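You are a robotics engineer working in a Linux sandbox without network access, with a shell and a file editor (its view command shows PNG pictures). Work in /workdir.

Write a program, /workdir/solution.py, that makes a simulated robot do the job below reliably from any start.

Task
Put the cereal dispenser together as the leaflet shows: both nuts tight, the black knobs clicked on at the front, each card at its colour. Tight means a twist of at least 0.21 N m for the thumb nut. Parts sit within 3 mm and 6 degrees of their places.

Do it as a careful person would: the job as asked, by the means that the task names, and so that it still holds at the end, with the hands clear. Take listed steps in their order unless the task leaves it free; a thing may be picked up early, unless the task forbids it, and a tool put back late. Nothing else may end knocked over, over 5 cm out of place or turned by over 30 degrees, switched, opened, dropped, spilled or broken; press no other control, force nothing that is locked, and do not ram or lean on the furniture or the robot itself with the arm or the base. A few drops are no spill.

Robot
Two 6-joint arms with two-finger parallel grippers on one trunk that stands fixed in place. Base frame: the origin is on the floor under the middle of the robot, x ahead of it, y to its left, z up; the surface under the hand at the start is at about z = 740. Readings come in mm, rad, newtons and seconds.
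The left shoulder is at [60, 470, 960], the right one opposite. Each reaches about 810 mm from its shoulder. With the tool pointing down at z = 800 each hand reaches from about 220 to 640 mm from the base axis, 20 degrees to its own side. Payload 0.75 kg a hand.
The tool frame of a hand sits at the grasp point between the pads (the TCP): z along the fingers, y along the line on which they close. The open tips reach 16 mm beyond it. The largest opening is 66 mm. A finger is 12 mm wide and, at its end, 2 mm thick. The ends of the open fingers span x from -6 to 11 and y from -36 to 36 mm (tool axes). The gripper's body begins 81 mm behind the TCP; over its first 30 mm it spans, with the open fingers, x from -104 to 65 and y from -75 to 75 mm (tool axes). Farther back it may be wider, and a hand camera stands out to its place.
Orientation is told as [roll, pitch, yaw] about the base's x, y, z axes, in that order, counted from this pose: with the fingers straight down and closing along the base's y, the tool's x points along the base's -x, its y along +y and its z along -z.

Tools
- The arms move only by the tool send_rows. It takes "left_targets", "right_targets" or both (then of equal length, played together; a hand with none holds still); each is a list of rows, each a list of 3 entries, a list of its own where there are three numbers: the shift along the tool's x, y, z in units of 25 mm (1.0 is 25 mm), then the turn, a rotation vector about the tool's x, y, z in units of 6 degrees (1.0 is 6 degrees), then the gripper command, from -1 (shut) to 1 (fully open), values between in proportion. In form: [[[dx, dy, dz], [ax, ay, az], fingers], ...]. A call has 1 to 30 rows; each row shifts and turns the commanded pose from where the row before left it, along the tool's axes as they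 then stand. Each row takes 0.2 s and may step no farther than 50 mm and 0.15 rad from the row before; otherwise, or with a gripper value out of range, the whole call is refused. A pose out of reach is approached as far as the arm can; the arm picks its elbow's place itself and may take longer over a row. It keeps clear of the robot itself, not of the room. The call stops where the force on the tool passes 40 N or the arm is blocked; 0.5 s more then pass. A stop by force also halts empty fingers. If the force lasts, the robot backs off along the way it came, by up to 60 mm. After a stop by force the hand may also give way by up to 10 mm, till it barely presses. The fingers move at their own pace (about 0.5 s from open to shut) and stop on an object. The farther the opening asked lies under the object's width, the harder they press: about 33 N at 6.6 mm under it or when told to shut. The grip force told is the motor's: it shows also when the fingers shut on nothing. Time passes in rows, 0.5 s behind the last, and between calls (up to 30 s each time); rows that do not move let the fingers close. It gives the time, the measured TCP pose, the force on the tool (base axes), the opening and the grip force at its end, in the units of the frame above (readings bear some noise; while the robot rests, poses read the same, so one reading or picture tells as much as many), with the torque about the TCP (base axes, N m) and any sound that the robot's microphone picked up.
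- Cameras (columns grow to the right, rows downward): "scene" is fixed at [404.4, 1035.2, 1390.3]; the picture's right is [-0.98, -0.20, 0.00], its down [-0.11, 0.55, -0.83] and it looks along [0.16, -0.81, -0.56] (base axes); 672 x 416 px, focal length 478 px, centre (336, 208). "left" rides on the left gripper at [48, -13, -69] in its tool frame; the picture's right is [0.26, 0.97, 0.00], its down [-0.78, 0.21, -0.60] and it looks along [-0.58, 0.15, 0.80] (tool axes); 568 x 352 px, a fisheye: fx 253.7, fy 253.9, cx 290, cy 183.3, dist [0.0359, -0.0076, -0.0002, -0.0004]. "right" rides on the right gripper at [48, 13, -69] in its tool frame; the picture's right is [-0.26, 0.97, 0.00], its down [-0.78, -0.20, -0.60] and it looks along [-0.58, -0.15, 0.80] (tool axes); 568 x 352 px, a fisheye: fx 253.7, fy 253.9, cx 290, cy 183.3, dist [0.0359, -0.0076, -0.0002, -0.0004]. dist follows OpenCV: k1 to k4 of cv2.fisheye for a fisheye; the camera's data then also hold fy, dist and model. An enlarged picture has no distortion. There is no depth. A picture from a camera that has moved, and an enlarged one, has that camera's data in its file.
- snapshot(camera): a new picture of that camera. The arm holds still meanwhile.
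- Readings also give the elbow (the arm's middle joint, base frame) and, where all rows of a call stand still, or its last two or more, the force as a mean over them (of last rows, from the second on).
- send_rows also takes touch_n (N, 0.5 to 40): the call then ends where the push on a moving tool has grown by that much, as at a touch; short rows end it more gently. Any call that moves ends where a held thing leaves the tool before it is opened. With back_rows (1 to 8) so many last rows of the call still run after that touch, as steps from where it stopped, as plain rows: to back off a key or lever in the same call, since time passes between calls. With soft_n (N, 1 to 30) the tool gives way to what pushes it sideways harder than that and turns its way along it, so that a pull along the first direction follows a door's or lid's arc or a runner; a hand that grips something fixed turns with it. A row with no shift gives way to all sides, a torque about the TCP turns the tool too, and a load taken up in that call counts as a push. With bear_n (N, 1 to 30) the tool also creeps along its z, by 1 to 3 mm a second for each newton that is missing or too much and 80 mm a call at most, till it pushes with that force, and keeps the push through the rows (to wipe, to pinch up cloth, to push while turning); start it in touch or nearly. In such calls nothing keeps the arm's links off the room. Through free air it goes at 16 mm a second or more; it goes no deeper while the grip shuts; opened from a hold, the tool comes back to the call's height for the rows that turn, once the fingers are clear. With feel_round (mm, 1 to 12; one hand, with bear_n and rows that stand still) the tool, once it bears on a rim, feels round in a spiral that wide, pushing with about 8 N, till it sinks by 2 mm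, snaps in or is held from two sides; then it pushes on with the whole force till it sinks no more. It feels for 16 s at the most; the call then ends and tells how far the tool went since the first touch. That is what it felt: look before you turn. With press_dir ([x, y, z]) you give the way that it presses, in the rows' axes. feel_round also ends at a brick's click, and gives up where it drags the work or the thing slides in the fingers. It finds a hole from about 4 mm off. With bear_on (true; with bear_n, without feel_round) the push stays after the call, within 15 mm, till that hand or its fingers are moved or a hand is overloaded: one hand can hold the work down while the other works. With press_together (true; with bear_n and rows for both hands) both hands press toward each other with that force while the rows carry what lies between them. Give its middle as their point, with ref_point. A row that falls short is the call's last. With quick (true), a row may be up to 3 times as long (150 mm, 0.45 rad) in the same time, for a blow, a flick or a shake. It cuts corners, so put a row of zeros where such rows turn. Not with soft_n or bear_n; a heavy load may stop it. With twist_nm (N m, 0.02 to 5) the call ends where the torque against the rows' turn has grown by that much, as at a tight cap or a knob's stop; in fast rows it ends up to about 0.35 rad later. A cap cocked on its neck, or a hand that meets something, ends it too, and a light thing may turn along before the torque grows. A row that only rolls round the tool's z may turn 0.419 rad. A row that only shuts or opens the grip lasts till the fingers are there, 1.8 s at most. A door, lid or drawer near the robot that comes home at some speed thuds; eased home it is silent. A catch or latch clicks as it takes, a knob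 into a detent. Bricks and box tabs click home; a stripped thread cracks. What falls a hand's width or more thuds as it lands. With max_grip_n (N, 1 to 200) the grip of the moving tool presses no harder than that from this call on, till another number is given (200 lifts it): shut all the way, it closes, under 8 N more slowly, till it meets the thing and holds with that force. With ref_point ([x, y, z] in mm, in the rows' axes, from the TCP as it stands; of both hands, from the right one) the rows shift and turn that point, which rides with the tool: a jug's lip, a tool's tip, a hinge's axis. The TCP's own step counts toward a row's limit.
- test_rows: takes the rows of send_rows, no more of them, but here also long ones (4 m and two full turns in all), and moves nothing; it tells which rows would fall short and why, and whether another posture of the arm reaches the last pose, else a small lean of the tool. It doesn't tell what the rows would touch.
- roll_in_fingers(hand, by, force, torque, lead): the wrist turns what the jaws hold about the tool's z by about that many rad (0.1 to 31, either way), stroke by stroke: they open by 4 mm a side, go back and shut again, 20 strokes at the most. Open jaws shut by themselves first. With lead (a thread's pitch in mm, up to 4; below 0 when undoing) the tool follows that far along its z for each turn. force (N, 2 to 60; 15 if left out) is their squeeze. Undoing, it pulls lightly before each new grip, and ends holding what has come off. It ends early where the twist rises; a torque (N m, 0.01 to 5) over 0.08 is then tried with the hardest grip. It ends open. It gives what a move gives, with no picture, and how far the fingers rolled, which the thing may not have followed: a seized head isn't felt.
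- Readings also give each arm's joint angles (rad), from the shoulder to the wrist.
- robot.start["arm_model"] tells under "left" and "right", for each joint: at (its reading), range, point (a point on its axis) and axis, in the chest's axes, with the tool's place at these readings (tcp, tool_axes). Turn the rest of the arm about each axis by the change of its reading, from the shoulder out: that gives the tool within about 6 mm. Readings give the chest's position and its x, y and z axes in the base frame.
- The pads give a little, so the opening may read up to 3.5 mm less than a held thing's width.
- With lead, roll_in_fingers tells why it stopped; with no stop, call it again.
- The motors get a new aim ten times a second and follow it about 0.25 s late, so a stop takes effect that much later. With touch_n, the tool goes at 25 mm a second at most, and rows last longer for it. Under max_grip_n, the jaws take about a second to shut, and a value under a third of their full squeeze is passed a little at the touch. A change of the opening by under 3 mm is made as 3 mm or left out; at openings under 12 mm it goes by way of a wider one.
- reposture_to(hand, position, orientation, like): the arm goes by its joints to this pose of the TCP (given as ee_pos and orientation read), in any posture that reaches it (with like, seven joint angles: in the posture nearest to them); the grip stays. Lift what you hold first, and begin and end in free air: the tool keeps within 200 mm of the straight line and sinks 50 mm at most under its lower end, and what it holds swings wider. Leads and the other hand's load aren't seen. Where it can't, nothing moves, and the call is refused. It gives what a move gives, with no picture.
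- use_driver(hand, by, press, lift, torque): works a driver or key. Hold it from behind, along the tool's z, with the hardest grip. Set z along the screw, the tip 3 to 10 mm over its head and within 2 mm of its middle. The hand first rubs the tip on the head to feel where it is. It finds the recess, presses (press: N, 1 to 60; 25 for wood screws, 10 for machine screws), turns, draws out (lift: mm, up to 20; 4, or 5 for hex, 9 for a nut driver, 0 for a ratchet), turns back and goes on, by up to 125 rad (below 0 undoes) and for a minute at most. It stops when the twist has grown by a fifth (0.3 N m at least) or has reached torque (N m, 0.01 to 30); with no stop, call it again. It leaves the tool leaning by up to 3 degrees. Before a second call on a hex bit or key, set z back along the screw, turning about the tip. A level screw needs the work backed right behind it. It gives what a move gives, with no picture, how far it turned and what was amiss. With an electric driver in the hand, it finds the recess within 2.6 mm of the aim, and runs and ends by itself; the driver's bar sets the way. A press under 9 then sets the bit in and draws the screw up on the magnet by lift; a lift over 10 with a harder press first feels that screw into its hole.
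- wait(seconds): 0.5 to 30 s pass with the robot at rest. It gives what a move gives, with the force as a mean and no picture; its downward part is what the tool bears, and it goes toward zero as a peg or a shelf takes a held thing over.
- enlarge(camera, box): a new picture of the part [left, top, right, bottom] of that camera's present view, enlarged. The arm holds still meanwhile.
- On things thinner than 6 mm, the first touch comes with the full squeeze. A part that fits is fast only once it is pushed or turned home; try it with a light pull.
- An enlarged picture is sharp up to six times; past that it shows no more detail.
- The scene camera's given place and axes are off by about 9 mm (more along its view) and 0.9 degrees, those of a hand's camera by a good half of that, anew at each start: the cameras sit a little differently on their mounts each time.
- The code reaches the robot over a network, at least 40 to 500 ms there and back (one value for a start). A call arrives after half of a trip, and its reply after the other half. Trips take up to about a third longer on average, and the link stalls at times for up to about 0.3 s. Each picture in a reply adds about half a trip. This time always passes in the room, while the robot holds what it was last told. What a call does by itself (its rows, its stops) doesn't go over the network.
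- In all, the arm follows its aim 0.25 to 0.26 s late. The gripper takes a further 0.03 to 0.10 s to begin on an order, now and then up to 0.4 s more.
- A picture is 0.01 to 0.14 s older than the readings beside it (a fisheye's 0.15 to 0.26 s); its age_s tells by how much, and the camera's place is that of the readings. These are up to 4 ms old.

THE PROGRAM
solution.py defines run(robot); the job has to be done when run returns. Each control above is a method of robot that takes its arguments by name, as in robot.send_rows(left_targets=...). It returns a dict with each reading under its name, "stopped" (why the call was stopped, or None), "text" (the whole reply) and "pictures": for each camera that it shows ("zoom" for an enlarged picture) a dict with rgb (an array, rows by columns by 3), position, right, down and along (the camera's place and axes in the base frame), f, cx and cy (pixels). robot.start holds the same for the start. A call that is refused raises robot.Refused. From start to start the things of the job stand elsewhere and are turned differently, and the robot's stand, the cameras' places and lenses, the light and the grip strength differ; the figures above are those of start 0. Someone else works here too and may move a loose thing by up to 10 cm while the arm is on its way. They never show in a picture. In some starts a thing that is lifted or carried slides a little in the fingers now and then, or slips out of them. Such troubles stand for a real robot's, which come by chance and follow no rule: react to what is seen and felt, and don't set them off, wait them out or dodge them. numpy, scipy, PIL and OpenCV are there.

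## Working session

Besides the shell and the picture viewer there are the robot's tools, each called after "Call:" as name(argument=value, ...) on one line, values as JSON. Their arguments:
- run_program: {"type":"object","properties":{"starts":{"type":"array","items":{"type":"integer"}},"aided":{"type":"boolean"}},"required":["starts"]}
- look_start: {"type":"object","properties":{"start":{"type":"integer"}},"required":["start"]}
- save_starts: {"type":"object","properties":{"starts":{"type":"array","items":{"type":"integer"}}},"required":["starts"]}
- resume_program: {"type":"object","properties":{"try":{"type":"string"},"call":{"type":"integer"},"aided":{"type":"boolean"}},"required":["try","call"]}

Start 0 reads:
time: 0.0
left_ee_pos: [313.1, 166.4, 1046.7]
left_orientation: [0.009, 0.007, 0.0]
left_ft_force: [-0.8, 0.4, -1.0]
left_torque: [0.04, 0.03, -0.03]
left_gripper_width: 66.0
left_grasp_force: 0.0
left_joint angles: [0.876, 0.129, 0.0, 1.452, 0.0, 1.573, 0.874]
left_elbow: [121.9, 395.0, 1250.0]
right_ee_pos: [285.4, -50.9, 959.3]
right_orientation: [-0.01, 0.005, 0.002]
right_ft_force: [0.3, -0.2, 0.0]
right_torque: [0.02, -0.03, -0.01]
right_gripper_width: 66.0
right_grasp_force: 0.0
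right_joint angles: [1.077, 0.442, 0.0, 1.286, 0.0, 1.426, 1.075]
right_elbow: [145.9, -310.0, 1206.0]
chest position: [-0.1, 0.1, 959.8]
chest axes: [[1.0, 0.0004, 0.0], [-0.0004, 1.0, 0.0], [0.0, 0.0, 1.0]]
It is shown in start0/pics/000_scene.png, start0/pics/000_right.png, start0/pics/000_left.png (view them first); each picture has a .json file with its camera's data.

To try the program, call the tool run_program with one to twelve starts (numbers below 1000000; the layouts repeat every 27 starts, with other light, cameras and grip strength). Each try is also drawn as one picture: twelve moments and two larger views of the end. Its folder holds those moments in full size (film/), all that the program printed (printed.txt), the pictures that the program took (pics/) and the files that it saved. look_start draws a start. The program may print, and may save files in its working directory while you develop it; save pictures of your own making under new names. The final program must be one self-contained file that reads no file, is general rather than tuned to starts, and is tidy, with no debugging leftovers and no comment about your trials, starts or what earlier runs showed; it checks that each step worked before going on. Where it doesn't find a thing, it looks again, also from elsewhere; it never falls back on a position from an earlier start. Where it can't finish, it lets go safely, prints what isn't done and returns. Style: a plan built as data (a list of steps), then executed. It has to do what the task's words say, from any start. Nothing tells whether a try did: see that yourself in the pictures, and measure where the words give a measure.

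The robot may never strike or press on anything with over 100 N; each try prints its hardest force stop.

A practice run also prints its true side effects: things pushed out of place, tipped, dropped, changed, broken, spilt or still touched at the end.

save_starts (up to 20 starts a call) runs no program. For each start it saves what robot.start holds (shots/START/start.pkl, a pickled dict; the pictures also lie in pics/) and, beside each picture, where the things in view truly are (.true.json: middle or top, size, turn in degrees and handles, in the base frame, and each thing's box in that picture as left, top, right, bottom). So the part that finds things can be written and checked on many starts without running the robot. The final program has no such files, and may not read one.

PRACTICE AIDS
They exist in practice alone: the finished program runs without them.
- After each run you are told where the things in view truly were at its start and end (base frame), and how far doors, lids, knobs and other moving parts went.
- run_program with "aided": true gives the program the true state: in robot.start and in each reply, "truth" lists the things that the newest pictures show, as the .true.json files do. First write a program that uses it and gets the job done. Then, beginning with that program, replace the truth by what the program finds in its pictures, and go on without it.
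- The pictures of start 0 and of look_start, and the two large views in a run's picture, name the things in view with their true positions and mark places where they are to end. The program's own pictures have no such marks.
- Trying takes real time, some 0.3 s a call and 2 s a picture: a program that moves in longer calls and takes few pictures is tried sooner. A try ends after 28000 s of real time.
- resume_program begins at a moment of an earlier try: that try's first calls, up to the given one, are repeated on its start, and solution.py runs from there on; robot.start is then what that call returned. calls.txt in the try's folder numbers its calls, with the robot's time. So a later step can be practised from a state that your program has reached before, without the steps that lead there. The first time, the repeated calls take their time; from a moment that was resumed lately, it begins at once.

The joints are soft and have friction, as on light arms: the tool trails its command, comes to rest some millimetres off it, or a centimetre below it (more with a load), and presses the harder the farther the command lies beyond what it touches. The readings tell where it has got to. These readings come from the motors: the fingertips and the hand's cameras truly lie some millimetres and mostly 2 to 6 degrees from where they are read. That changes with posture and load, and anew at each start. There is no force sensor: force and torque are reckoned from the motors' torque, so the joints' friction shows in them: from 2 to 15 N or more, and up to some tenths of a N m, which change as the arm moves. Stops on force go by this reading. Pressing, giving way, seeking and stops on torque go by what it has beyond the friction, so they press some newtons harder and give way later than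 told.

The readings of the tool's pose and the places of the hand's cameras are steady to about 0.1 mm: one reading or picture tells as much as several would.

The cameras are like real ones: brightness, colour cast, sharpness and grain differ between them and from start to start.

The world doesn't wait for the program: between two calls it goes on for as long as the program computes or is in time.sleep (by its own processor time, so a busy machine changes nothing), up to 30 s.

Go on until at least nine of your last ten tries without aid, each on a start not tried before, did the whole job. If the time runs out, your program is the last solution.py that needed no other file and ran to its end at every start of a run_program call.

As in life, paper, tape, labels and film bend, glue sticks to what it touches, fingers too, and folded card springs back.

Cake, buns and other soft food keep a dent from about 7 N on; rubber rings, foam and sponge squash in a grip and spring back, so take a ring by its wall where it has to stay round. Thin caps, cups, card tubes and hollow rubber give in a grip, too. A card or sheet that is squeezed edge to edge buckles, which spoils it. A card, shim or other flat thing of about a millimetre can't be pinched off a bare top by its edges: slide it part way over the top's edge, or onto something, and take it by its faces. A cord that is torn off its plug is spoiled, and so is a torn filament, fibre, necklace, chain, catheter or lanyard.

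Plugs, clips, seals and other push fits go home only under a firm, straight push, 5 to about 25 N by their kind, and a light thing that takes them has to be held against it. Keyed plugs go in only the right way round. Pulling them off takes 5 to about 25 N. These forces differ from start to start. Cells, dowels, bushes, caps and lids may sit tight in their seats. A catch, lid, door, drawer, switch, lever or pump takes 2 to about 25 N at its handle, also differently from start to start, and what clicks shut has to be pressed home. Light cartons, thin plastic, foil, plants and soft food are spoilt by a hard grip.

```bash
cd /workdir; ls -laR . | head -50; nproc; free -g; python3 -c "import cv2, numpy, scipy; print(cv2.__version__, numpy.__version__, scipy.__version__)"
```

```text
.:
total 16
drwxr-xr-x  4 agent agent 4096 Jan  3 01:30 .
drwxr-xr-x 22 root  root  4096 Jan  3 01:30 ..
drwxr-xr-x  2 agent agent 4096 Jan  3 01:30 pics
drwxr-xr-x  3 agent agent 4096 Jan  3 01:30 start0

./pics:
total 8
drwxr-xr-x 2 agent agent 4096 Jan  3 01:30 .
drwxr-xr-x 4 agent agent 4096 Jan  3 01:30 ..

./start0:
total 12
drwxr-xr-x 3 agent agent 4096 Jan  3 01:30 .
drwxr-xr-x 4 agent agent 4096 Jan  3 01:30 ..
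drwxr-xr-x 2 agent agent 4096 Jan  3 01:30 pics

./start0/pics:
total 1000
drwxr-xr-x 2 agent agent   4096 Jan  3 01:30 .
drwxr-xr-x 3 agent agent   4096 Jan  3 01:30 ..
-rw-r--r-- 1 agent agent    272 Jan  1  1970 000_left.json
-rw-r--r-- 1 agent agent 295528 Jan  1  1970 000_left.png
-rw-r--r-- 1 agent agent    275 Jan  1  1970 000_right.json
-rw-r--r-- 1 agent agent 276494 Jan  1  1970 000_right.png
-rw-r--r-- 1 agent agent    196 Jan  1  1970 000_scene.json
-rw-r--r-- 1 agent agent 424515 Jan  1  1970 000_scene.png
2
               total        used        free      shared  buff/cache   available
Mem:               3           0           3           0           0           3
Swap:              0           0           0
4.12.0 2.3.5 1.16.1
```

View /workdir/start0/pics/000_scene.png

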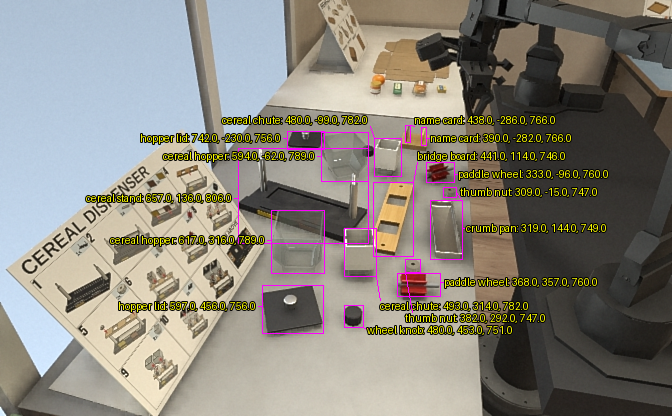

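View /workdir/start0/pics/000_right.png

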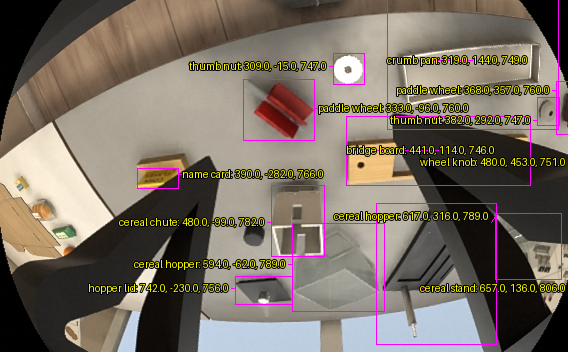

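View /workdir/start0/pics/000_left.png

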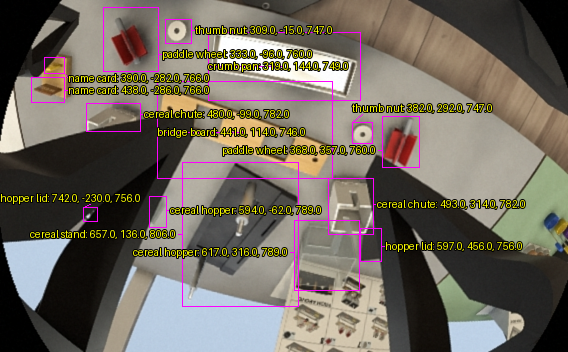

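Call:
save_starts(starts=[0,1,2,3,4,5,6,7,8,9,10,11,12,13,14,15,16,17,18,19])

```text
shots/0: start.pkl, pics/000_scene.true.json, pics/000_right.true.json, pics/000_left.true.json
shots/1: start.pkl, pics/000_scene.true.json, pics/000_right.true.json, pics/000_left.true.json
shots/2: start.pkl, pics/000_scene.true.json, pics/000_right.true.json, pics/000_left.true.json
shots/3: start.pkl, pics/000_scene.true.json, pics/000_right.true.json, pics/000_left.true.json
shots/4: start.pkl, pics/000_scene.true.json, pics/000_right.true.json, pics/000_left.true.json
shots/5: start.pkl, pics/000_scene.true.json, pics/000_right.true.json, pics/000_left.true.json
shots/6: start.pkl, pics/000_scene.true.json, pics/000_right.true.json, pics/000_left.true.json
shots/7: start.pkl, pics/000_scene.true.json, pics/000_right.true.json, pics/000_left.true.json
shots/8: start.pkl, pics/000_scene.true.json, pics/000_right.true.json, pics/000_left.true.json
shots/9: start.pkl, pics/000_scene.true.json, pics/000_right.true.json, pics/000_left.true.json
shots/10: start.pkl, pics/000_scene.true.json, pics/000_right.true.json, pics/000_left.true.json
shots/11: start.pkl, pics/000_scene.true.json, pics/000_right.true.json, pics/000_left.true.json
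shots/12: start.pkl, pics/000_scene.true.json, pics/000_right.true.json, pics/000_left.true.json
shots/13: start.pkl, pics/000_scene.true.json, pics/000_right.true.json, pics/000_left.true.json
shots/14: start.pkl, pics/000_scene.true.json, pics/000_right.true.json, pics/000_left.true.json
shots/15: start.pkl, pics/000_scene.true.json, pics/000_right.true.json, pics/000_left.true.json
shots/16: start.pkl, pics/000_scene.true.json, pics/000_right.true.json, pics/000_left.true.json
shots/17: start.pkl, pics/000_scene.true.json, pics/000_right.true.json, pics/000_left.true.json
shots/18: start.pkl, pics/000_scene.true.json, pics/000_right.true.json, pics/000_left.true.json
shots/19: start.pkl, pics/000_scene.true.json, pics/000_right.true.json, pics/000_left.true.json
```

```bash
cd /workdir; cat start0/pics/*.json; ls shots shots/0 shots/0/pics; cat shots/0/pics/*scene.true.json; which gcc g++ cc clang; python3 --version; pip list 2>/dev/null
```

```text
{"position": [265.6, 153.1, 1117.0], "right": [-0.2549, 0.9669, 0.0108], "down": [0.7801, 0.199, 0.5931], "along": [0.5713, 0.1596, -0.805], "f": 253.7, "cx": 290.0, "cy": 183.3, "fy": 253.9, "dist": [0.0359, -0.0076, -0.0002, -0.0004], "model": "fisheye", "age_s": 0.204}{"position": [238.2, -36.7, 1028.8], "right": [0.2545, 0.967, -0.0122], "down": [0.7799, -0.1978, 0.5939], "along": [0.5718, -0.1608, -0.8045], "f": 253.7, "cx": 290.0, "cy": 183.3, "fy": 253.9, "dist": [0.0359, -0.0076, -0.0002, -0.0004], "model": "fisheye", "age_s": 0.236}{"position": [404.4, 1035.2, 1390.3], "right": [-0.9805, -0.1966, 0.0], "down": [-0.1108, 0.5525, -0.8261], "along": [0.1624, -0.81, -0.5635], "f": 477.7, "cx": 336.0, "cy": 208.0, "age_s": 0.062}shots:
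0
1
10
11
12
13
14
15
16
17
18
19
2
3
4
5
6
7
8
9

shots/0:
pics
start.pkl

shots/0/pics:
000_left.json
000_left.png
000_left.true.json
000_right.json
000_right.png
000_right.true.json
000_scene.json
000_scene.png
000_scene.true.json
{"time_s": 0.0, "things": [{"name": "cereal stand", "centre": [657.0, 136.0, 806.0], "size": [286.0, 130.0, 133.0], "yaw": 164.0, "tilt": 0, "foot_top_z": [740.0, 873.0], "box": [238, 148, 368, 243]}, {"name": "crumb pan", "centre": [319.0, 144.0, 749.0], "size": [200.0, 56.0, 18.0], "yaw": -85.0, "tilt": 0, "foot_top_z": [740.0, 758.0], "box": [430, 200, 462, 259]}, {"name": "bridge board", "centre": [441.0, 114.0, 746.0], "size": [282.0, 59.0, 12.0], "yaw": -94.0, "tilt": 0, "foot_top_z": [740.0, 752.0], "box": [373, 182, 413, 256]}, {"name": "cereal chute", "centre": [493.0, 314.0, 782.0], "size": [58.0, 58.0, 84.0], "yaw": -77.0, "tilt": 0, "foot_top_z": [740.0, 824.0], "box": [344, 228, 376, 276]}, {"name": "paddle wheel", "centre": [368.0, 357.0, 760.0], "size": [45.0, 40.0, 81.0], "yaw": -81.0, "tilt": 90, "foot_top_z": [740.0, 780.0], "box": [397, 273, 440, 296]}, {"name": "cereal hopper", "centre": [617.0, 316.0, 789.0], "size": [96.0, 96.0, 98.0], "yaw": -171.0, "tilt": 0, "foot_top_z": [740.0, 838.0], "box": [271, 210, 324, 273]}, {"name": "hopper lid", "centre": [597.0, 456.0, 756.0], "size": [100.0, 100.0, 32.0], "yaw": 24.0, "tilt": 0, "foot_top_z": [740.0, 772.0], "box": [262, 285, 323, 333]}, {"name": "cereal chute", "centre": [480.0, -99.0, 782.0], "size": [58.0, 58.0, 84.0], "yaw": -95.0, "tilt": 0, "foot_top_z": [740.0, 824.0], "box": [374, 138, 401, 176]}, {"name": "paddle wheel", "centre": [333.0, -96.0, 760.0], "size": [45.0, 40.0, 81.0], "yaw": -52.0, "tilt": 90, "foot_top_z": [740.0, 780.0], "box": [426, 162, 454, 182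]}, {"name": "cereal hopper", "centre": [594.0, -62.0, 789.0], "size": [96.0, 96.0, 98.0], "yaw": 121.0, "tilt": 0, "foot_top_z": [740.0, 838.0], "box": [321, 132, 368, 181]}, {"name": "hopper lid", "centre": [742.0, -230.0, 756.0], "size": [100.0, 100.0, 32.0], "yaw": 96.0, "tilt": 0, "foot_top_z": [740.0, 772.0], "box": [287, 131, 324, 149]}, {"name": "name card", "centre": [390.0, -282.0, 766.0], "size": [56.0, 4.0, 42.0], "yaw": -95.0, "tilt": 0, "foot_top_z": [745.0, 787.0], "box": [421, 127, 426, 145]}, {"name": "name card", "centre": [438.0, -286.0, 766.0], "size": [56.0, 4.0, 42.0], "yaw": -95.0, "tilt": 0, "foot_top_z": [745.0, 787.0], "box": [405, 125, 410, 142]}, {"name": "thumb nut", "centre": [382.0, 292.0, 747.0], "size": [29.0, 29.0, 15.0], "yaw": -89.0, "tilt": 0, "foot_top_z": [740.0, 755.0], "box": [405, 259, 420, 272]}, {"name": "wheel knob", "centre": [480.0, 453.0, 751.0], "size": [33.0, 33.0, 22.0], "yaw": 130.0, "tilt": 0, "foot_top_z": [740.0, 762.0], "box": [344, 305, 363, 327]}, {"name": "thumb nut", "centre": [309.0, -15.0, 747.0], "size": [29.0, 29.0, 15.0], "yaw": -59.0, "tilt": 0, "foot_top_z": [740.0, 755.0], "box": [443, 187, 456, 197]}]}Python 3.13.15which: no gcc in (/usr/local/sbin:/usr/local/bin:/usr/sbin:/usr/bin:/sbin:/bin)
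which: no g++ in (/usr/local/sbin:/usr/local/bin:/usr/sbin:/usr/bin:/sbin:/bin)
which: no cc in (/usr/local/sbin:/usr/local/bin:/usr/sbin:/usr/bin:/sbin:/bin)
which: no clang in (/usr/local/sbin:/usr/local/bin:/usr/sbin:/usr/bin:/sbin:/bin)
```

Call:
save_starts(starts=[20,21,22,23,24,25,26,27,28,29,30,31,32,33,34,35,36,37,38,39])

```text
shots/20: start.pkl, pics/000_scene.true.json, pics/000_right.true.json, pics/000_left.true.json
shots/21: start.pkl, pics/000_scene.true.json, pics/000_right.true.json, pics/000_left.true.json
shots/22: start.pkl, pics/000_scene.true.json, pics/000_right.true.json, pics/000_left.true.json
shots/23: start.pkl, pics/000_scene.true.json, pics/000_right.true.json, pics/000_left.true.json
shots/24: start.pkl, pics/000_scene.true.json, pics/000_right.true.json, pics/000_left.true.json
shots/25: start.pkl, pics/000_scene.true.json, pics/000_right.true.json, pics/000_left.true.json
shots/26: start.pkl, pics/000_scene.true.json, pics/000_right.true.json, pics/000_left.true.json
shots/27: start.pkl, pics/000_scene.true.json, pics/000_right.true.json, pics/000_left.true.json
shots/28: start.pkl, pics/000_scene.true.json, pics/000_right.true.json, pics/000_left.true.json
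shots/29: start.pkl, pics/000_scene.true.json, pics/000_right.true.json, pics/000_left.true.json
shots/30: start.pkl, pics/000_scene.true.json, pics/000_right.true.json, pics/000_left.true.json
shots/31: start.pkl, pics/000_scene.true.json, pics/000_right.true.json, pics/000_left.true.json
shots/32: start.pkl, pics/000_scene.true.json, pics/000_right.true.json, pics/000_left.true.json
shots/33: start.pkl, pics/000_scene.true.json, pics/000_right.true.json, pics/000_left.true.json
shots/34: start.pkl, pics/000_scene.true.json, pics/000_right.true.json, pics/000_left.true.json
shots/35: start.pkl, pics/000_scene.true.json, pics/000_right.true.json, pics/000_left.true.json
shots/36: start.pkl, pics/000_scene.true.json, pics/000_right.true.json, pics/000_left.true.json
shots/37: start.pkl, pics/000_scene.true.json, pics/000_right.true.json, pics/000_left.true.json
shots/38: start.pkl, pics/000_scene.true.json, pics/000_right.true.json, pics/000_left.true.json
shots/39: start.pkl, pics/000_scene.true.json, pics/000_right.true.json, pics/000_left.true.json
```

```bash
cd /workdir; cat > solution.py <<'EOF'
import pickle
from PIL import Image
def run(robot):
    print({k:(v if k not in('pictures',) else list(v)) for k,v in robot.start.items()})
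    print(dir(robot))
    i=0
    for box in ([0,140,260,416],[20,240,130,340],[100,200,210,290],[150,150,260,250],[60,300,170,400],[120,260,230,360],[230,120,480,340],[230,130,380,240],[360,115,470,200],[370,180,480,300],[250,200,400,340]):
        r=robot.enlarge(camera="scene",box=box)
        print(r['text'])
        print({k:(v if k!='rgb' else v.shape) for k,v in r['pictures']['zoom'].items()})
EOF
python3 - <<'EOF'
import pickle
d=pickle.load(open('shots/0/start.pkl','rb'))
for k,v in d.items():
    if k=='pictures':
        for c,p in v.items(): print(c,{a:(b if a!='rgb' else b.shape) for a,b in p.items()})
    else: print(k,v)
EOF
```

```text
stopped None
text time: 0.0
left_ee_pos: [313.1, 166.4, 1046.7]
left_orientation: [0.009, 0.007, 0.0]
left_ft_force: [-0.8, 0.4, -1.0]
left_torque: [0.04, 0.03, -0.03]
left_gripper_width: 66.0
left_grasp_force: 0.0
left_joint angles: [0.876, 0.129, 0.0, 1.452, 0.0, 1.573, 0.874]
left_elbow: [121.9, 395.0, 1250.0]
right_ee_pos: [285.4, -50.9, 959.3]
right_orientation: [-0.01, 0.005, 0.002]
right_ft_force: [0.3, -0.2, 0.0]
right_torque: [0.02, -0.03, -0.01]
right_gripper_width: 66.0
right_grasp_force: 0.0
right_joint angles: [1.077, 0.442, 0.0, 1.286, 0.0, 1.426, 1.075]
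right_elbow: [145.9, -310.0, 1206.0]
chest position: [-0.1, 0.1, 959.8]
chest axes: [[1.0, 0.0004, 0.0], [-0.0004, 1.0, 0.0], [0.0, 0.0, 1.0]]
time 0.0
left_ee_pos [313.1, 166.4, 1046.7]
left_orientation [0.009, 0.007, 0.0]
left_ft_force [-0.8, 0.4, -1.0]
left_torque [0.04, 0.03, -0.03]
left_gripper_width 66.0
left_grasp_force 0.0
left_joint angles [0.876, 0.129, 0.0, 1.452, 0.0, 1.573, 0.874]
left_elbow [121.9, 395.0, 1250.0]
right_ee_pos [285.4, -50.9, 959.3]
right_orientation [-0.01, 0.005, 0.002]
right_ft_force [0.3, -0.2, 0.0]
right_torque [0.02, -0.03, -0.01]
right_gripper_width 66.0
right_grasp_force 0.0
right_joint angles [1.077, 0.442, 0.0, 1.286, 0.0, 1.426, 1.075]
right_elbow [145.9, -310.0, 1206.0]
chest position [-0.1, 0.1, 959.8]
chest axes [[1.0, 0.0004, 0.0], [-0.0004, 1.0, 0.0], [0.0, 0.0, 1.0]]
scene {'position': array([ 404.4, 1035.2, 1390.3]), 'right': array([-0.9805, -0.1966,  0.    ]), 'down': array([-0.1108,  0.5525, -0.8261]), 'along': array([ 0.1624, -0.81  , -0.5635]), 'f': 477.7, 'cx': 336.0, 'cy': 208.0, 'age_s': 0.062, 'rgb': (416, 672, 3)}
right {'position': array([ 238.2,  -36.7, 1028.8]), 'right': array([ 0.2545,  0.967 , -0.0122]), 'down': array([ 0.7799, -0.1978,  0.5939]), 'along': array([ 0.5718, -0.1608, -0.8045]), 'f': 253.7, 'cx': 290.0, 'cy': 183.3, 'fy': 253.9, 'dist': array([ 0.0359, -0.0076, -0.0002, -0.0004]), 'model': 'fisheye', 'age_s': 0.236, 'rgb': (352, 568, 3)}
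left {'position': array([ 265.6,  153.1, 1117. ]), 'right': array([-0.2549,  0.9669,  0.0108]), 'down': array([0.7801, 0.199 , 0.5931]), 'along': array([ 0.5713,  0.1596, -0.805 ]), 'f': 253.7, 'cx': 290.0, 'cy': 183.3, 'fy': 253.9, 'dist': array([ 0.0359, -0.0076, -0.0002, -0.0004]), 'model': 'fisheye', 'age_s': 0.204, 'rgb': (352, 568, 3)}
arm_model {'left': {'at': [0.87616, 0.12863, 0.0, 1.45264, -0.00035, 1.57184, 0.87458], 'range': [[-3.05433, 3.05433], [-1.81514, 1.22173], [0.0, 0.0], [0.03491, 3.10669], [-3.05433, 3.05433], [-1.8326, 2.19911], [-3.05433, 3.05433]], 'point': [[60.0, 470.0, -48.1], [60.0, 470.0, 0.0], [60.0, 470.0, 0.0], [122.4, 395.1, 289.9], [250.5, 241.4, 287.8], [314.5, 164.6, 286.7], [313.7, 165.6, 182.0]], 'axis': [[0.0, 0.0, -1.0], [0.7682, 0.6402, 0.0], [0.0, 0.0, 0.0], [0.7682, 0.6402, 0.0], [-0.6401, 0.7682, 0.0106], [0.7682, 0.6402, 0.0003], [0.0072, -0.0091, 0.9999]], 'slides': [False, False, False, False, False, False, False], 'tcp': [313.1, 166.4, 87.0], 'tool_axes': [[-1.0, 0.0007, 0.0064], [0.0007, 1.0, 0.0091], [-0.0064, 0.0091, -0.9999]]}, 'right': {'at': [1.07757, 0.44122, 0.0, 1.28683, 0.00052, 1.42646, 1.07477], 'range': [[-3.05433, 3.05433], [-1.81514, 1.22173], [0.0, 0.0], [0.03491, 3.10669], [-3.05433, 3.05433], [-1.8326, 2.19911], [-3.05433, 3.05433]], 'point': [[60.0, -470.0, -48.0], [60.0, -470.0, 0.0], [60.0, -470.0, 0.0], [146.2, -309.7, 245.8], [239.7, -135.7, 214.5], [286.5, -48.8, 198.8], [285.8, -49.9, 94.1]], 'axis': [[0.0, 0.0, 1.0], [-0.8808, 0.4735, 0.0], [0.0, 0.0, 0.0], [-0.8808, 0.4735, 0.0], [0.4677, 0.8699, -0.1567], [-0.8807, 0.4736, 0.0006], [-0.0067, -0.0112, -0.9999]], 'slides': [False, False, False, False, False, False, False], 'tcp': [285.2, -51.0, -0.9], 'tool_axes': [[-1.0, -0.0018, 0.0059], [-0.0018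, 0.9999, -0.0111], [-0.0059, -0.0112, -0.9999]]}}
```

Call:
run_program(starts=[0], aided=true)

```text
start 0: the program ran to its end; ended at 2 s after 11 calls; force stops 0; side effects: none; picture: runs/003_start0/film.png
truly, at the start (base frame, mm): cereal stand middle [657.0, 136.0, 806.0], turned 164.0 degrees; crumb pan middle [319.0, 144.0, 749.0], turned -85.0 degrees; bridge board middle [441.0, 114.0, 746.0], turned -94.0 degrees; cereal chute middle [493.0, 314.0, 782.0], turned -77.0 degrees; paddle wheel middle [368.0, 357.0, 760.0], turned -81.0 degrees; cereal hopper middle [617.0, 316.0, 789.0], turned -171.0 degrees; hopper lid middle [597.0, 456.0, 756.0], turned 24.0 degrees; cereal chute middle [480.0, -99.0, 782.0], turned -95.0 degrees; paddle wheel middle [333.0, -96.0, 760.0], turned -52.0 degrees; cereal hopper middle [594.0, -62.0, 789.0], turned 121.0 degrees; hopper lid middle [742.0, -230.0, 756.0], turned 96.0 degrees; name card middle [390.0, -282.0, 766.0], turned -95.0 degrees; name card middle [438.0, -286.0, 766.0], turned -95.0 degrees; thumb nut middle [382.0, 292.0, 747.0], turned -89.0 degrees; wheel knob middle [480.0, 453.0, 751.0], turned 130.0 degrees; thumb nut middle [309.0, -15.0, 747.0], turned -59.0 degrees
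truly, at the end (base frame, mm): cereal stand middle [657.0, 136.0, 806.0], turned 164.0 degrees; crumb pan middle [319.0, 144.0, 749.0], turned -85.0 degrees; bridge board middle [441.0, 114.0, 746.0], turned -94.0 degrees; cereal chute middle [493.0, 314.0, 782.0], turned -77.0 degrees; paddle wheel middle [368.0, 357.0, 760.0], turned -81.0 degrees; cereal hopper middle [617.0, 316.0, 789.0], turned -171.0 degrees; hopper lid middle [597.0, 456.0, 756.0], turned 24.0 degrees; cereal chute middle [480.0, -99.0, 782.0], turned -95.0 degrees; paddle wheel middle [333.0, -96.0, 760.0], turned -52.0 degrees; cereal hopper middle [594.0, -62.0, 789.0], turned 121.0 degrees; hopper lid middle [742.0, -230.0, 756.0], turned 96.0 degrees; name card middle [390.0, -282.0, 766.0], turned -95.0 degrees; name card middle [438.0, -286.0, 766.0], turned -95.0 degrees; thumb nut middle [382.0, 292.0, 747.0], turned -89.0 degrees; wheel knob middle [480.0, 453.0, 751.0], turned 130.0 degrees; thumb nut middle [309.0, -15.0, 747.0], turned -59.0 degrees
f': 2208.0, 'cx': 1172.6, 'cy': 37.0, 'age_s': 0.102, 'rgb': (416, 672, 3)}
4.16 times; it has an f, cx and cy of its own
{'position': array([ 404.4, 1035.2, 1390.3]), 'right': array([-0.9805, -0.1966,  0.    ]), 'down': array([-0.1108,  0.5525, -0.8261]), 'along': array([ 0.1624, -0.81  , -0.5635]), 'f': 1987.2, 'cx': 881.0, 'cy': 241.3, 'age_s': 0.072, 'rgb': (416, 672, 3)}
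4.16 times; it has an f, cx and cy of its own
{'position': array([ 404.4, 1035.2, 1390.3]), 'right': array([-0.9805, -0.1966,  0.    ]), 'down': array([-0.1108,  0.5525, -0.8261]), 'along': array([ 0.1624, -0.81  , -0.5635]), 'f': 1987.2, 'cx': 1255.4, 'cy': -382.7, 'age_s': 0.051, 'rgb': (416, 672, 3)}
4.16 times; it has an f, cx and cy of its own
{'position': array([ 404.4, 1035.2, 1390.3]), 'right': array([-0.9805, -0.1966,  0.    ]), 'down': array([-0.1108,  0.5525, -0.8261]), 'along': array([ 0.1624, -0.81  , -0.5635]), 'f': 1987.2, 'cx': 1005.8, 'cy': -216.3, 'age_s': 0.088, 'rgb': (416, 672, 3)}
1.89 times; it has an f, cx and cy of its own
{'position': array([ 404.4, 1035.2, 1390.3]), 'right': array([-0.9805, -0.1966,  0.    ]), 'down': array([-0.1108,  0.5525, -0.8261]), 'along': array([ 0.1624, -0.81  , -0.5635]), 'f': 903.3, 'cx': 300.1, 'cy': 166.4, 'age_s': 0.068, 'rgb': (416, 672, 3)}
3.78 times; it has an f, cx and cy of its own
{'position': array([ 404.4, 1035.2, 1390.3]), 'right': array([-0.9805, -0.1966,  0.    ]), 'down': array([-0.1108,  0.5525, -0.8261]), 'along': array([ 0.1624, -0.81  , -0.5635]), 'f': 1806.5, 'cx': 453.2, 'cy': 295.0, 'age_s': 0.047, 'rgb': (416, 672, 3)}
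4.89 times; it has an f, cx and cy of its own
{'position': array([ 404.4, 1035.2, 1390.3]), 'right': array([-0.9805, -0.1966,  0.    ]), 'down': array([-0.1108,  0.5525, -0.8261]), 'along': array([ 0.1624, -0.81  , -0.5635]), 'f': 2337.9, 'cx': -50.6, 'cy': 455.2, 'age_s': 0.094, 'rgb': (416, 672, 3)}
3.47 times; it has an f, cx and cy of its own
{'position': array([ 404.4, 1035.2, 1390.3]), 'right': array([-0.9805, -0.1966,  0.    ]), 'down': array([-0.1108,  0.5525, -0.8261]), 'along': array([ 0.1624, -0.81  , -0.5635]), 'f': 1656.0, 'cx': 27.5, 'cy': 97.1, 'age_s': 0.074, 'rgb': (416, 672, 3)}
2.97 times; it has an f, cx and cy of its own
{'position': array([ 404.4, 1035.2, 1390.3]), 'right': array([-0.9805, -0.1966,  0.    ]), 'down': array([-0.1108,  0.5525, -0.8261]), 'along': array([ 0.1624, -0.81  , -0.5635]), 'f': 1419.4, 'cx': 368.7, 'cy': 23.8, 'age_s': 0.053, 'rgb': (416, 672, 3)}
```

```bash
cd /workdir; ls -R runs/003_start0; head -c 6000 runs/003_start0/printed.txt | tail -c 3000; cat runs/003_start0/calls.txt | head -3
cat > /workdir/mont.py <<'EOF'
import sys
from PIL import Image
def mont(files,out,cols=2,scale=1.0):
    ims=[Image.open(f).convert('RGB') for f in files]
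    ims=[i.resize((int(i.width*scale),int(i.height*scale)),Image.LANCZOS) for i in ims]
    w=max(i.width for i in ims);h=max(i.height for i in ims)
    rows=(len(ims)+cols-1)//cols
    m=Image.new('RGB',(w*cols,h*rows))
    for k,i in enumerate(ims): m.paste(i,((k%cols)*w,(k//cols)*h))
    m.save(out)
if __name__=='__main__':
    mont(sys.argv[4:],sys.argv[1],int(sys.argv[2]),float(sys.argv[3]))
EOF
```

```text
runs/003_start0:
calls.txt
film
film.png
pics
printed.txt
solution.py

runs/003_start0/film:
00_0s.png
01_0s.png
02_0s.png
03_0s.png
04_0s.png
05_0s.png
06_2s.png
07_2s.png
08_2s.png
09_2s.png
10_2s.png
11_2s.png

runs/003_start0/pics:
000_left.json
000_left.png
000_right.json
000_right.png
000_scene.json
000_scene.png
001_zoom.json
001_zoom.png
002_zoom.json
002_zoom.png
003_zoom.json
003_zoom.png
004_zoom.json
004_zoom.png
005_zoom.json
005_zoom.png
006_zoom.json
006_zoom.png
007_zoom.json
007_zoom.png
008_zoom.json
008_zoom.png
009_zoom.json
009_zoom.png
010_zoom.json
010_zoom.png
011_zoom.json
011_zoom.png
ze': [100.0, 100.0, 32.0], 'yaw': 96.0, 'tilt': 0, 'foot_top_z': [740.0, 772.0]}, {'name': 'name card', 'centre': [390.0, -282.0, 766.0], 'size': [56.0, 4.0, 42.0], 'yaw': -95.0, 'tilt': 0, 'foot_top_z': [745.0, 787.0]}, {'name': 'name card', 'centre': [438.0, -286.0, 766.0], 'size': [56.0, 4.0, 42.0], 'yaw': -95.0, 'tilt': 0, 'foot_top_z': [745.0, 787.0]}, {'name': 'thumb nut', 'centre': [382.0, 292.0, 747.0], 'size': [29.0, 29.0, 15.0], 'yaw': -89.0, 'tilt': 0, 'foot_top_z': [740.0, 755.0]}, {'name': 'wheel knob', 'centre': [480.0, 453.0, 751.0], 'size': [33.0, 33.0, 22.0], 'yaw': 130.0, 'tilt': 0, 'foot_top_z': [740.0, 762.0]}, {'name': 'thumb nut', 'centre': [309.0, -15.0, 747.0], 'size': [29.0, 29.0, 15.0], 'yaw': -59.0, 'tilt': 0, 'foot_top_z': [740.0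, 755.0]}], 'pictures': ['scene', 'right', 'left'], 'arm_model': {'left': {'at': [0.87616, 0.12863, 0.0, 1.45264, -0.00035, 1.57184, 0.87458], 'range': [[-3.05433, 3.05433], [-1.81514, 1.22173], [0.0, 0.0], [0.03491, 3.10669], [-3.05433, 3.05433], [-1.8326, 2.19911], [-3.05433, 3.05433]], 'point': [[60.0, 470.0, -48.1], [60.0, 470.0, 0.0], [60.0, 470.0, 0.0], [122.4, 395.1, 289.9], [250.5, 241.4, 287.8], [314.5, 164.6, 286.7], [313.7, 165.6, 182.0]], 'axis': [[0.0, 0.0, -1.0], [0.7682, 0.6402, 0.0], [0.0, 0.0, 0.0], [0.7682, 0.6402, 0.0], [-0.6401, 0.7682, 0.0106], [0.7682, 0.6402, 0.0003], [0.0072, -0.0091, 0.9999]], 'slides': [False, False, False, False, False, False, False], 'tcp': [313.1, 166.4, 87.0], 'tool_axes': [[-1.0, 0.0007, 0.0064], [0.0007, 1.0, 0.0091], [-0.0064, 0.0091, -0.9999]]}, 'right': {'at': [1.07757, 0.44122, 0.0, 1.28683, 0.00052, 1.42646, 1.07477], 'range': [[-3.05433, 3.05433], [-1.81514, 1.22173], [0.0, 0.0], [0.03491, 3.10669], [-3.05433, 3.05433], [-1.8326, 2.19911], [-3.05433, 3.05433]], 'point': [[60.0, -470.0, -48.0], [60.0, -470.0, 0.0], [60.0, -470.0, 0.0], [146.2, -309.7, 245.8], [239.7, -135.7, 214.5], [286.5, -48.8, 198.8], [285.8, -49.9, 94.1]], 'axis': [[0.0, 0.0, 1.0], [-0.8808, 0.4735, 0.0], [0.0, 0.0, 0.0], [-0.8808, 0.4735, 0.0], [0.4677, 0.8699, -0.1567], [-0.8807, 0.4736, 0.0006], [-0.0067, -0.0112, -0.9999]], 'slides': [False, False, False, False, False, False, False], 'tcp': [285.2, -51.0, -0.9], 'tool_axes': [[-1.0, -0.0018, 0.0059], [-0.0018, 0.9999, -0.0111], [-0.0059, -0.0112, -0.9999]]}}}
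['Refused', '__class__', '__copy__', '__deepcopy__', '__delattr__', '__dict__', '__dir__', '__doc__', '__eq__', '__firstlineno__', '__format__', '__ge__', '__getattr__', '__getattribute__', '__getstate__', '__gt__', '__hash__', '__init__', '__init_subclass__', '__le__', '__lt__', '__module__', '__ne__', '__new__', '__reduce__', '__reduce_ex__', '__repr__', '__setattr__', '__sizeof__', '__static_attributes__', '__str__', '__subclasshook__', '__weakref__', '_answer', '_n', 'start']
1.51 times; it has an f, cx and cy of its own
{'position': array([ 404.4, 1035.2, 1390.3]), 'right': array([-0.9805, -0.1966,  0.    ]), 'down': array([-0.1108,  0.5525, -0.8261]), 'al1 0.1 s enlarge
2 0.3 s enlarge
3 0.4 s enlarge
```

View /workdir/runs/003_start0/film.png

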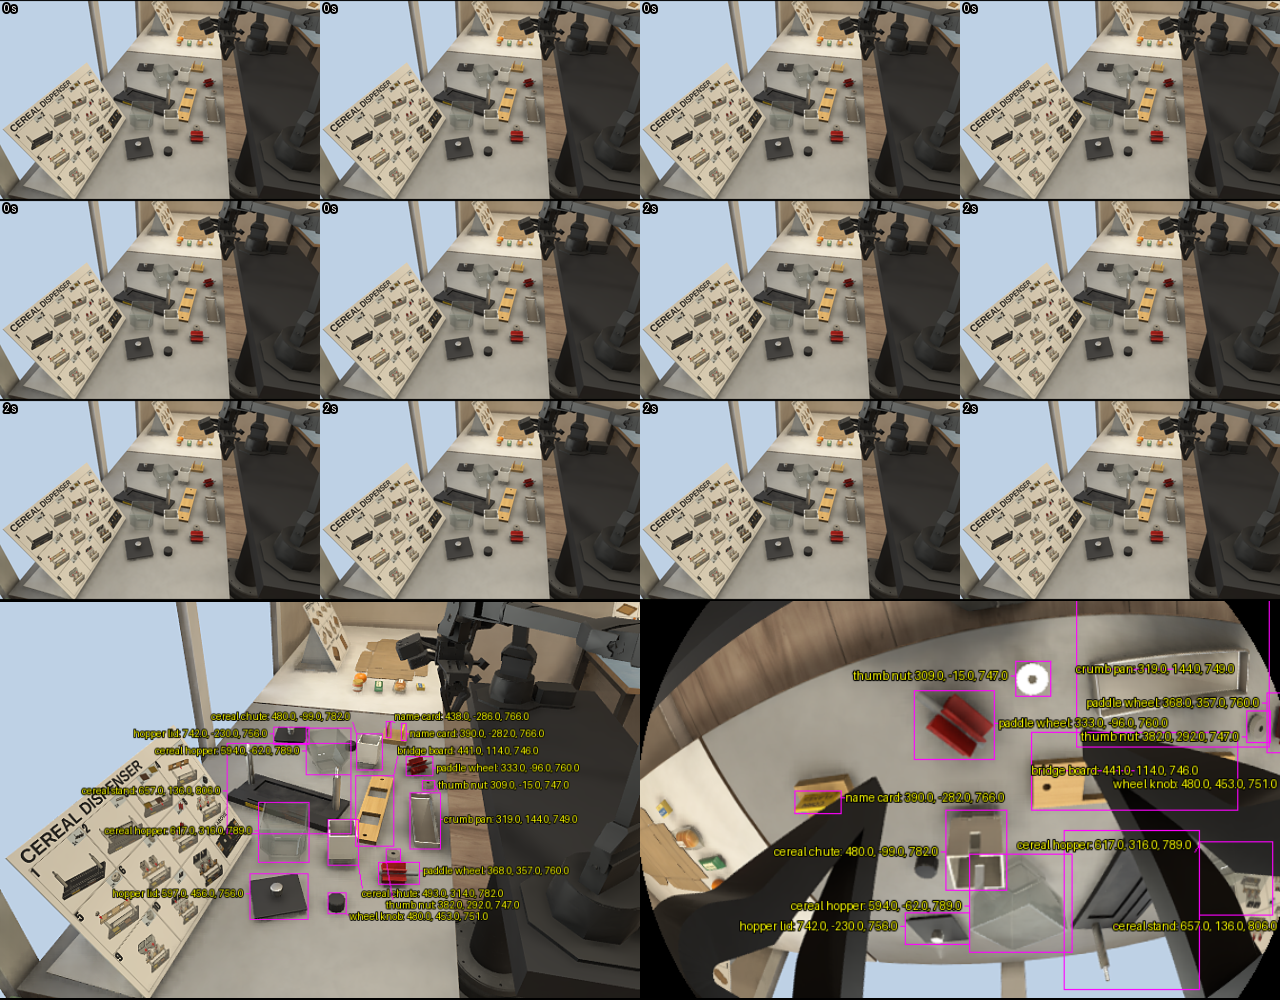

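```bash
cd /workdir; P=runs/003_start0/pics; python3 mont.py /tmp/a.png 2 1 $P/00[1-6]_zoom.png; python3 mont.py /tmp/b.png 2 1 $P/00[7-9]_zoom.png $P/01*_zoom.png
```

```text
(no output)
```

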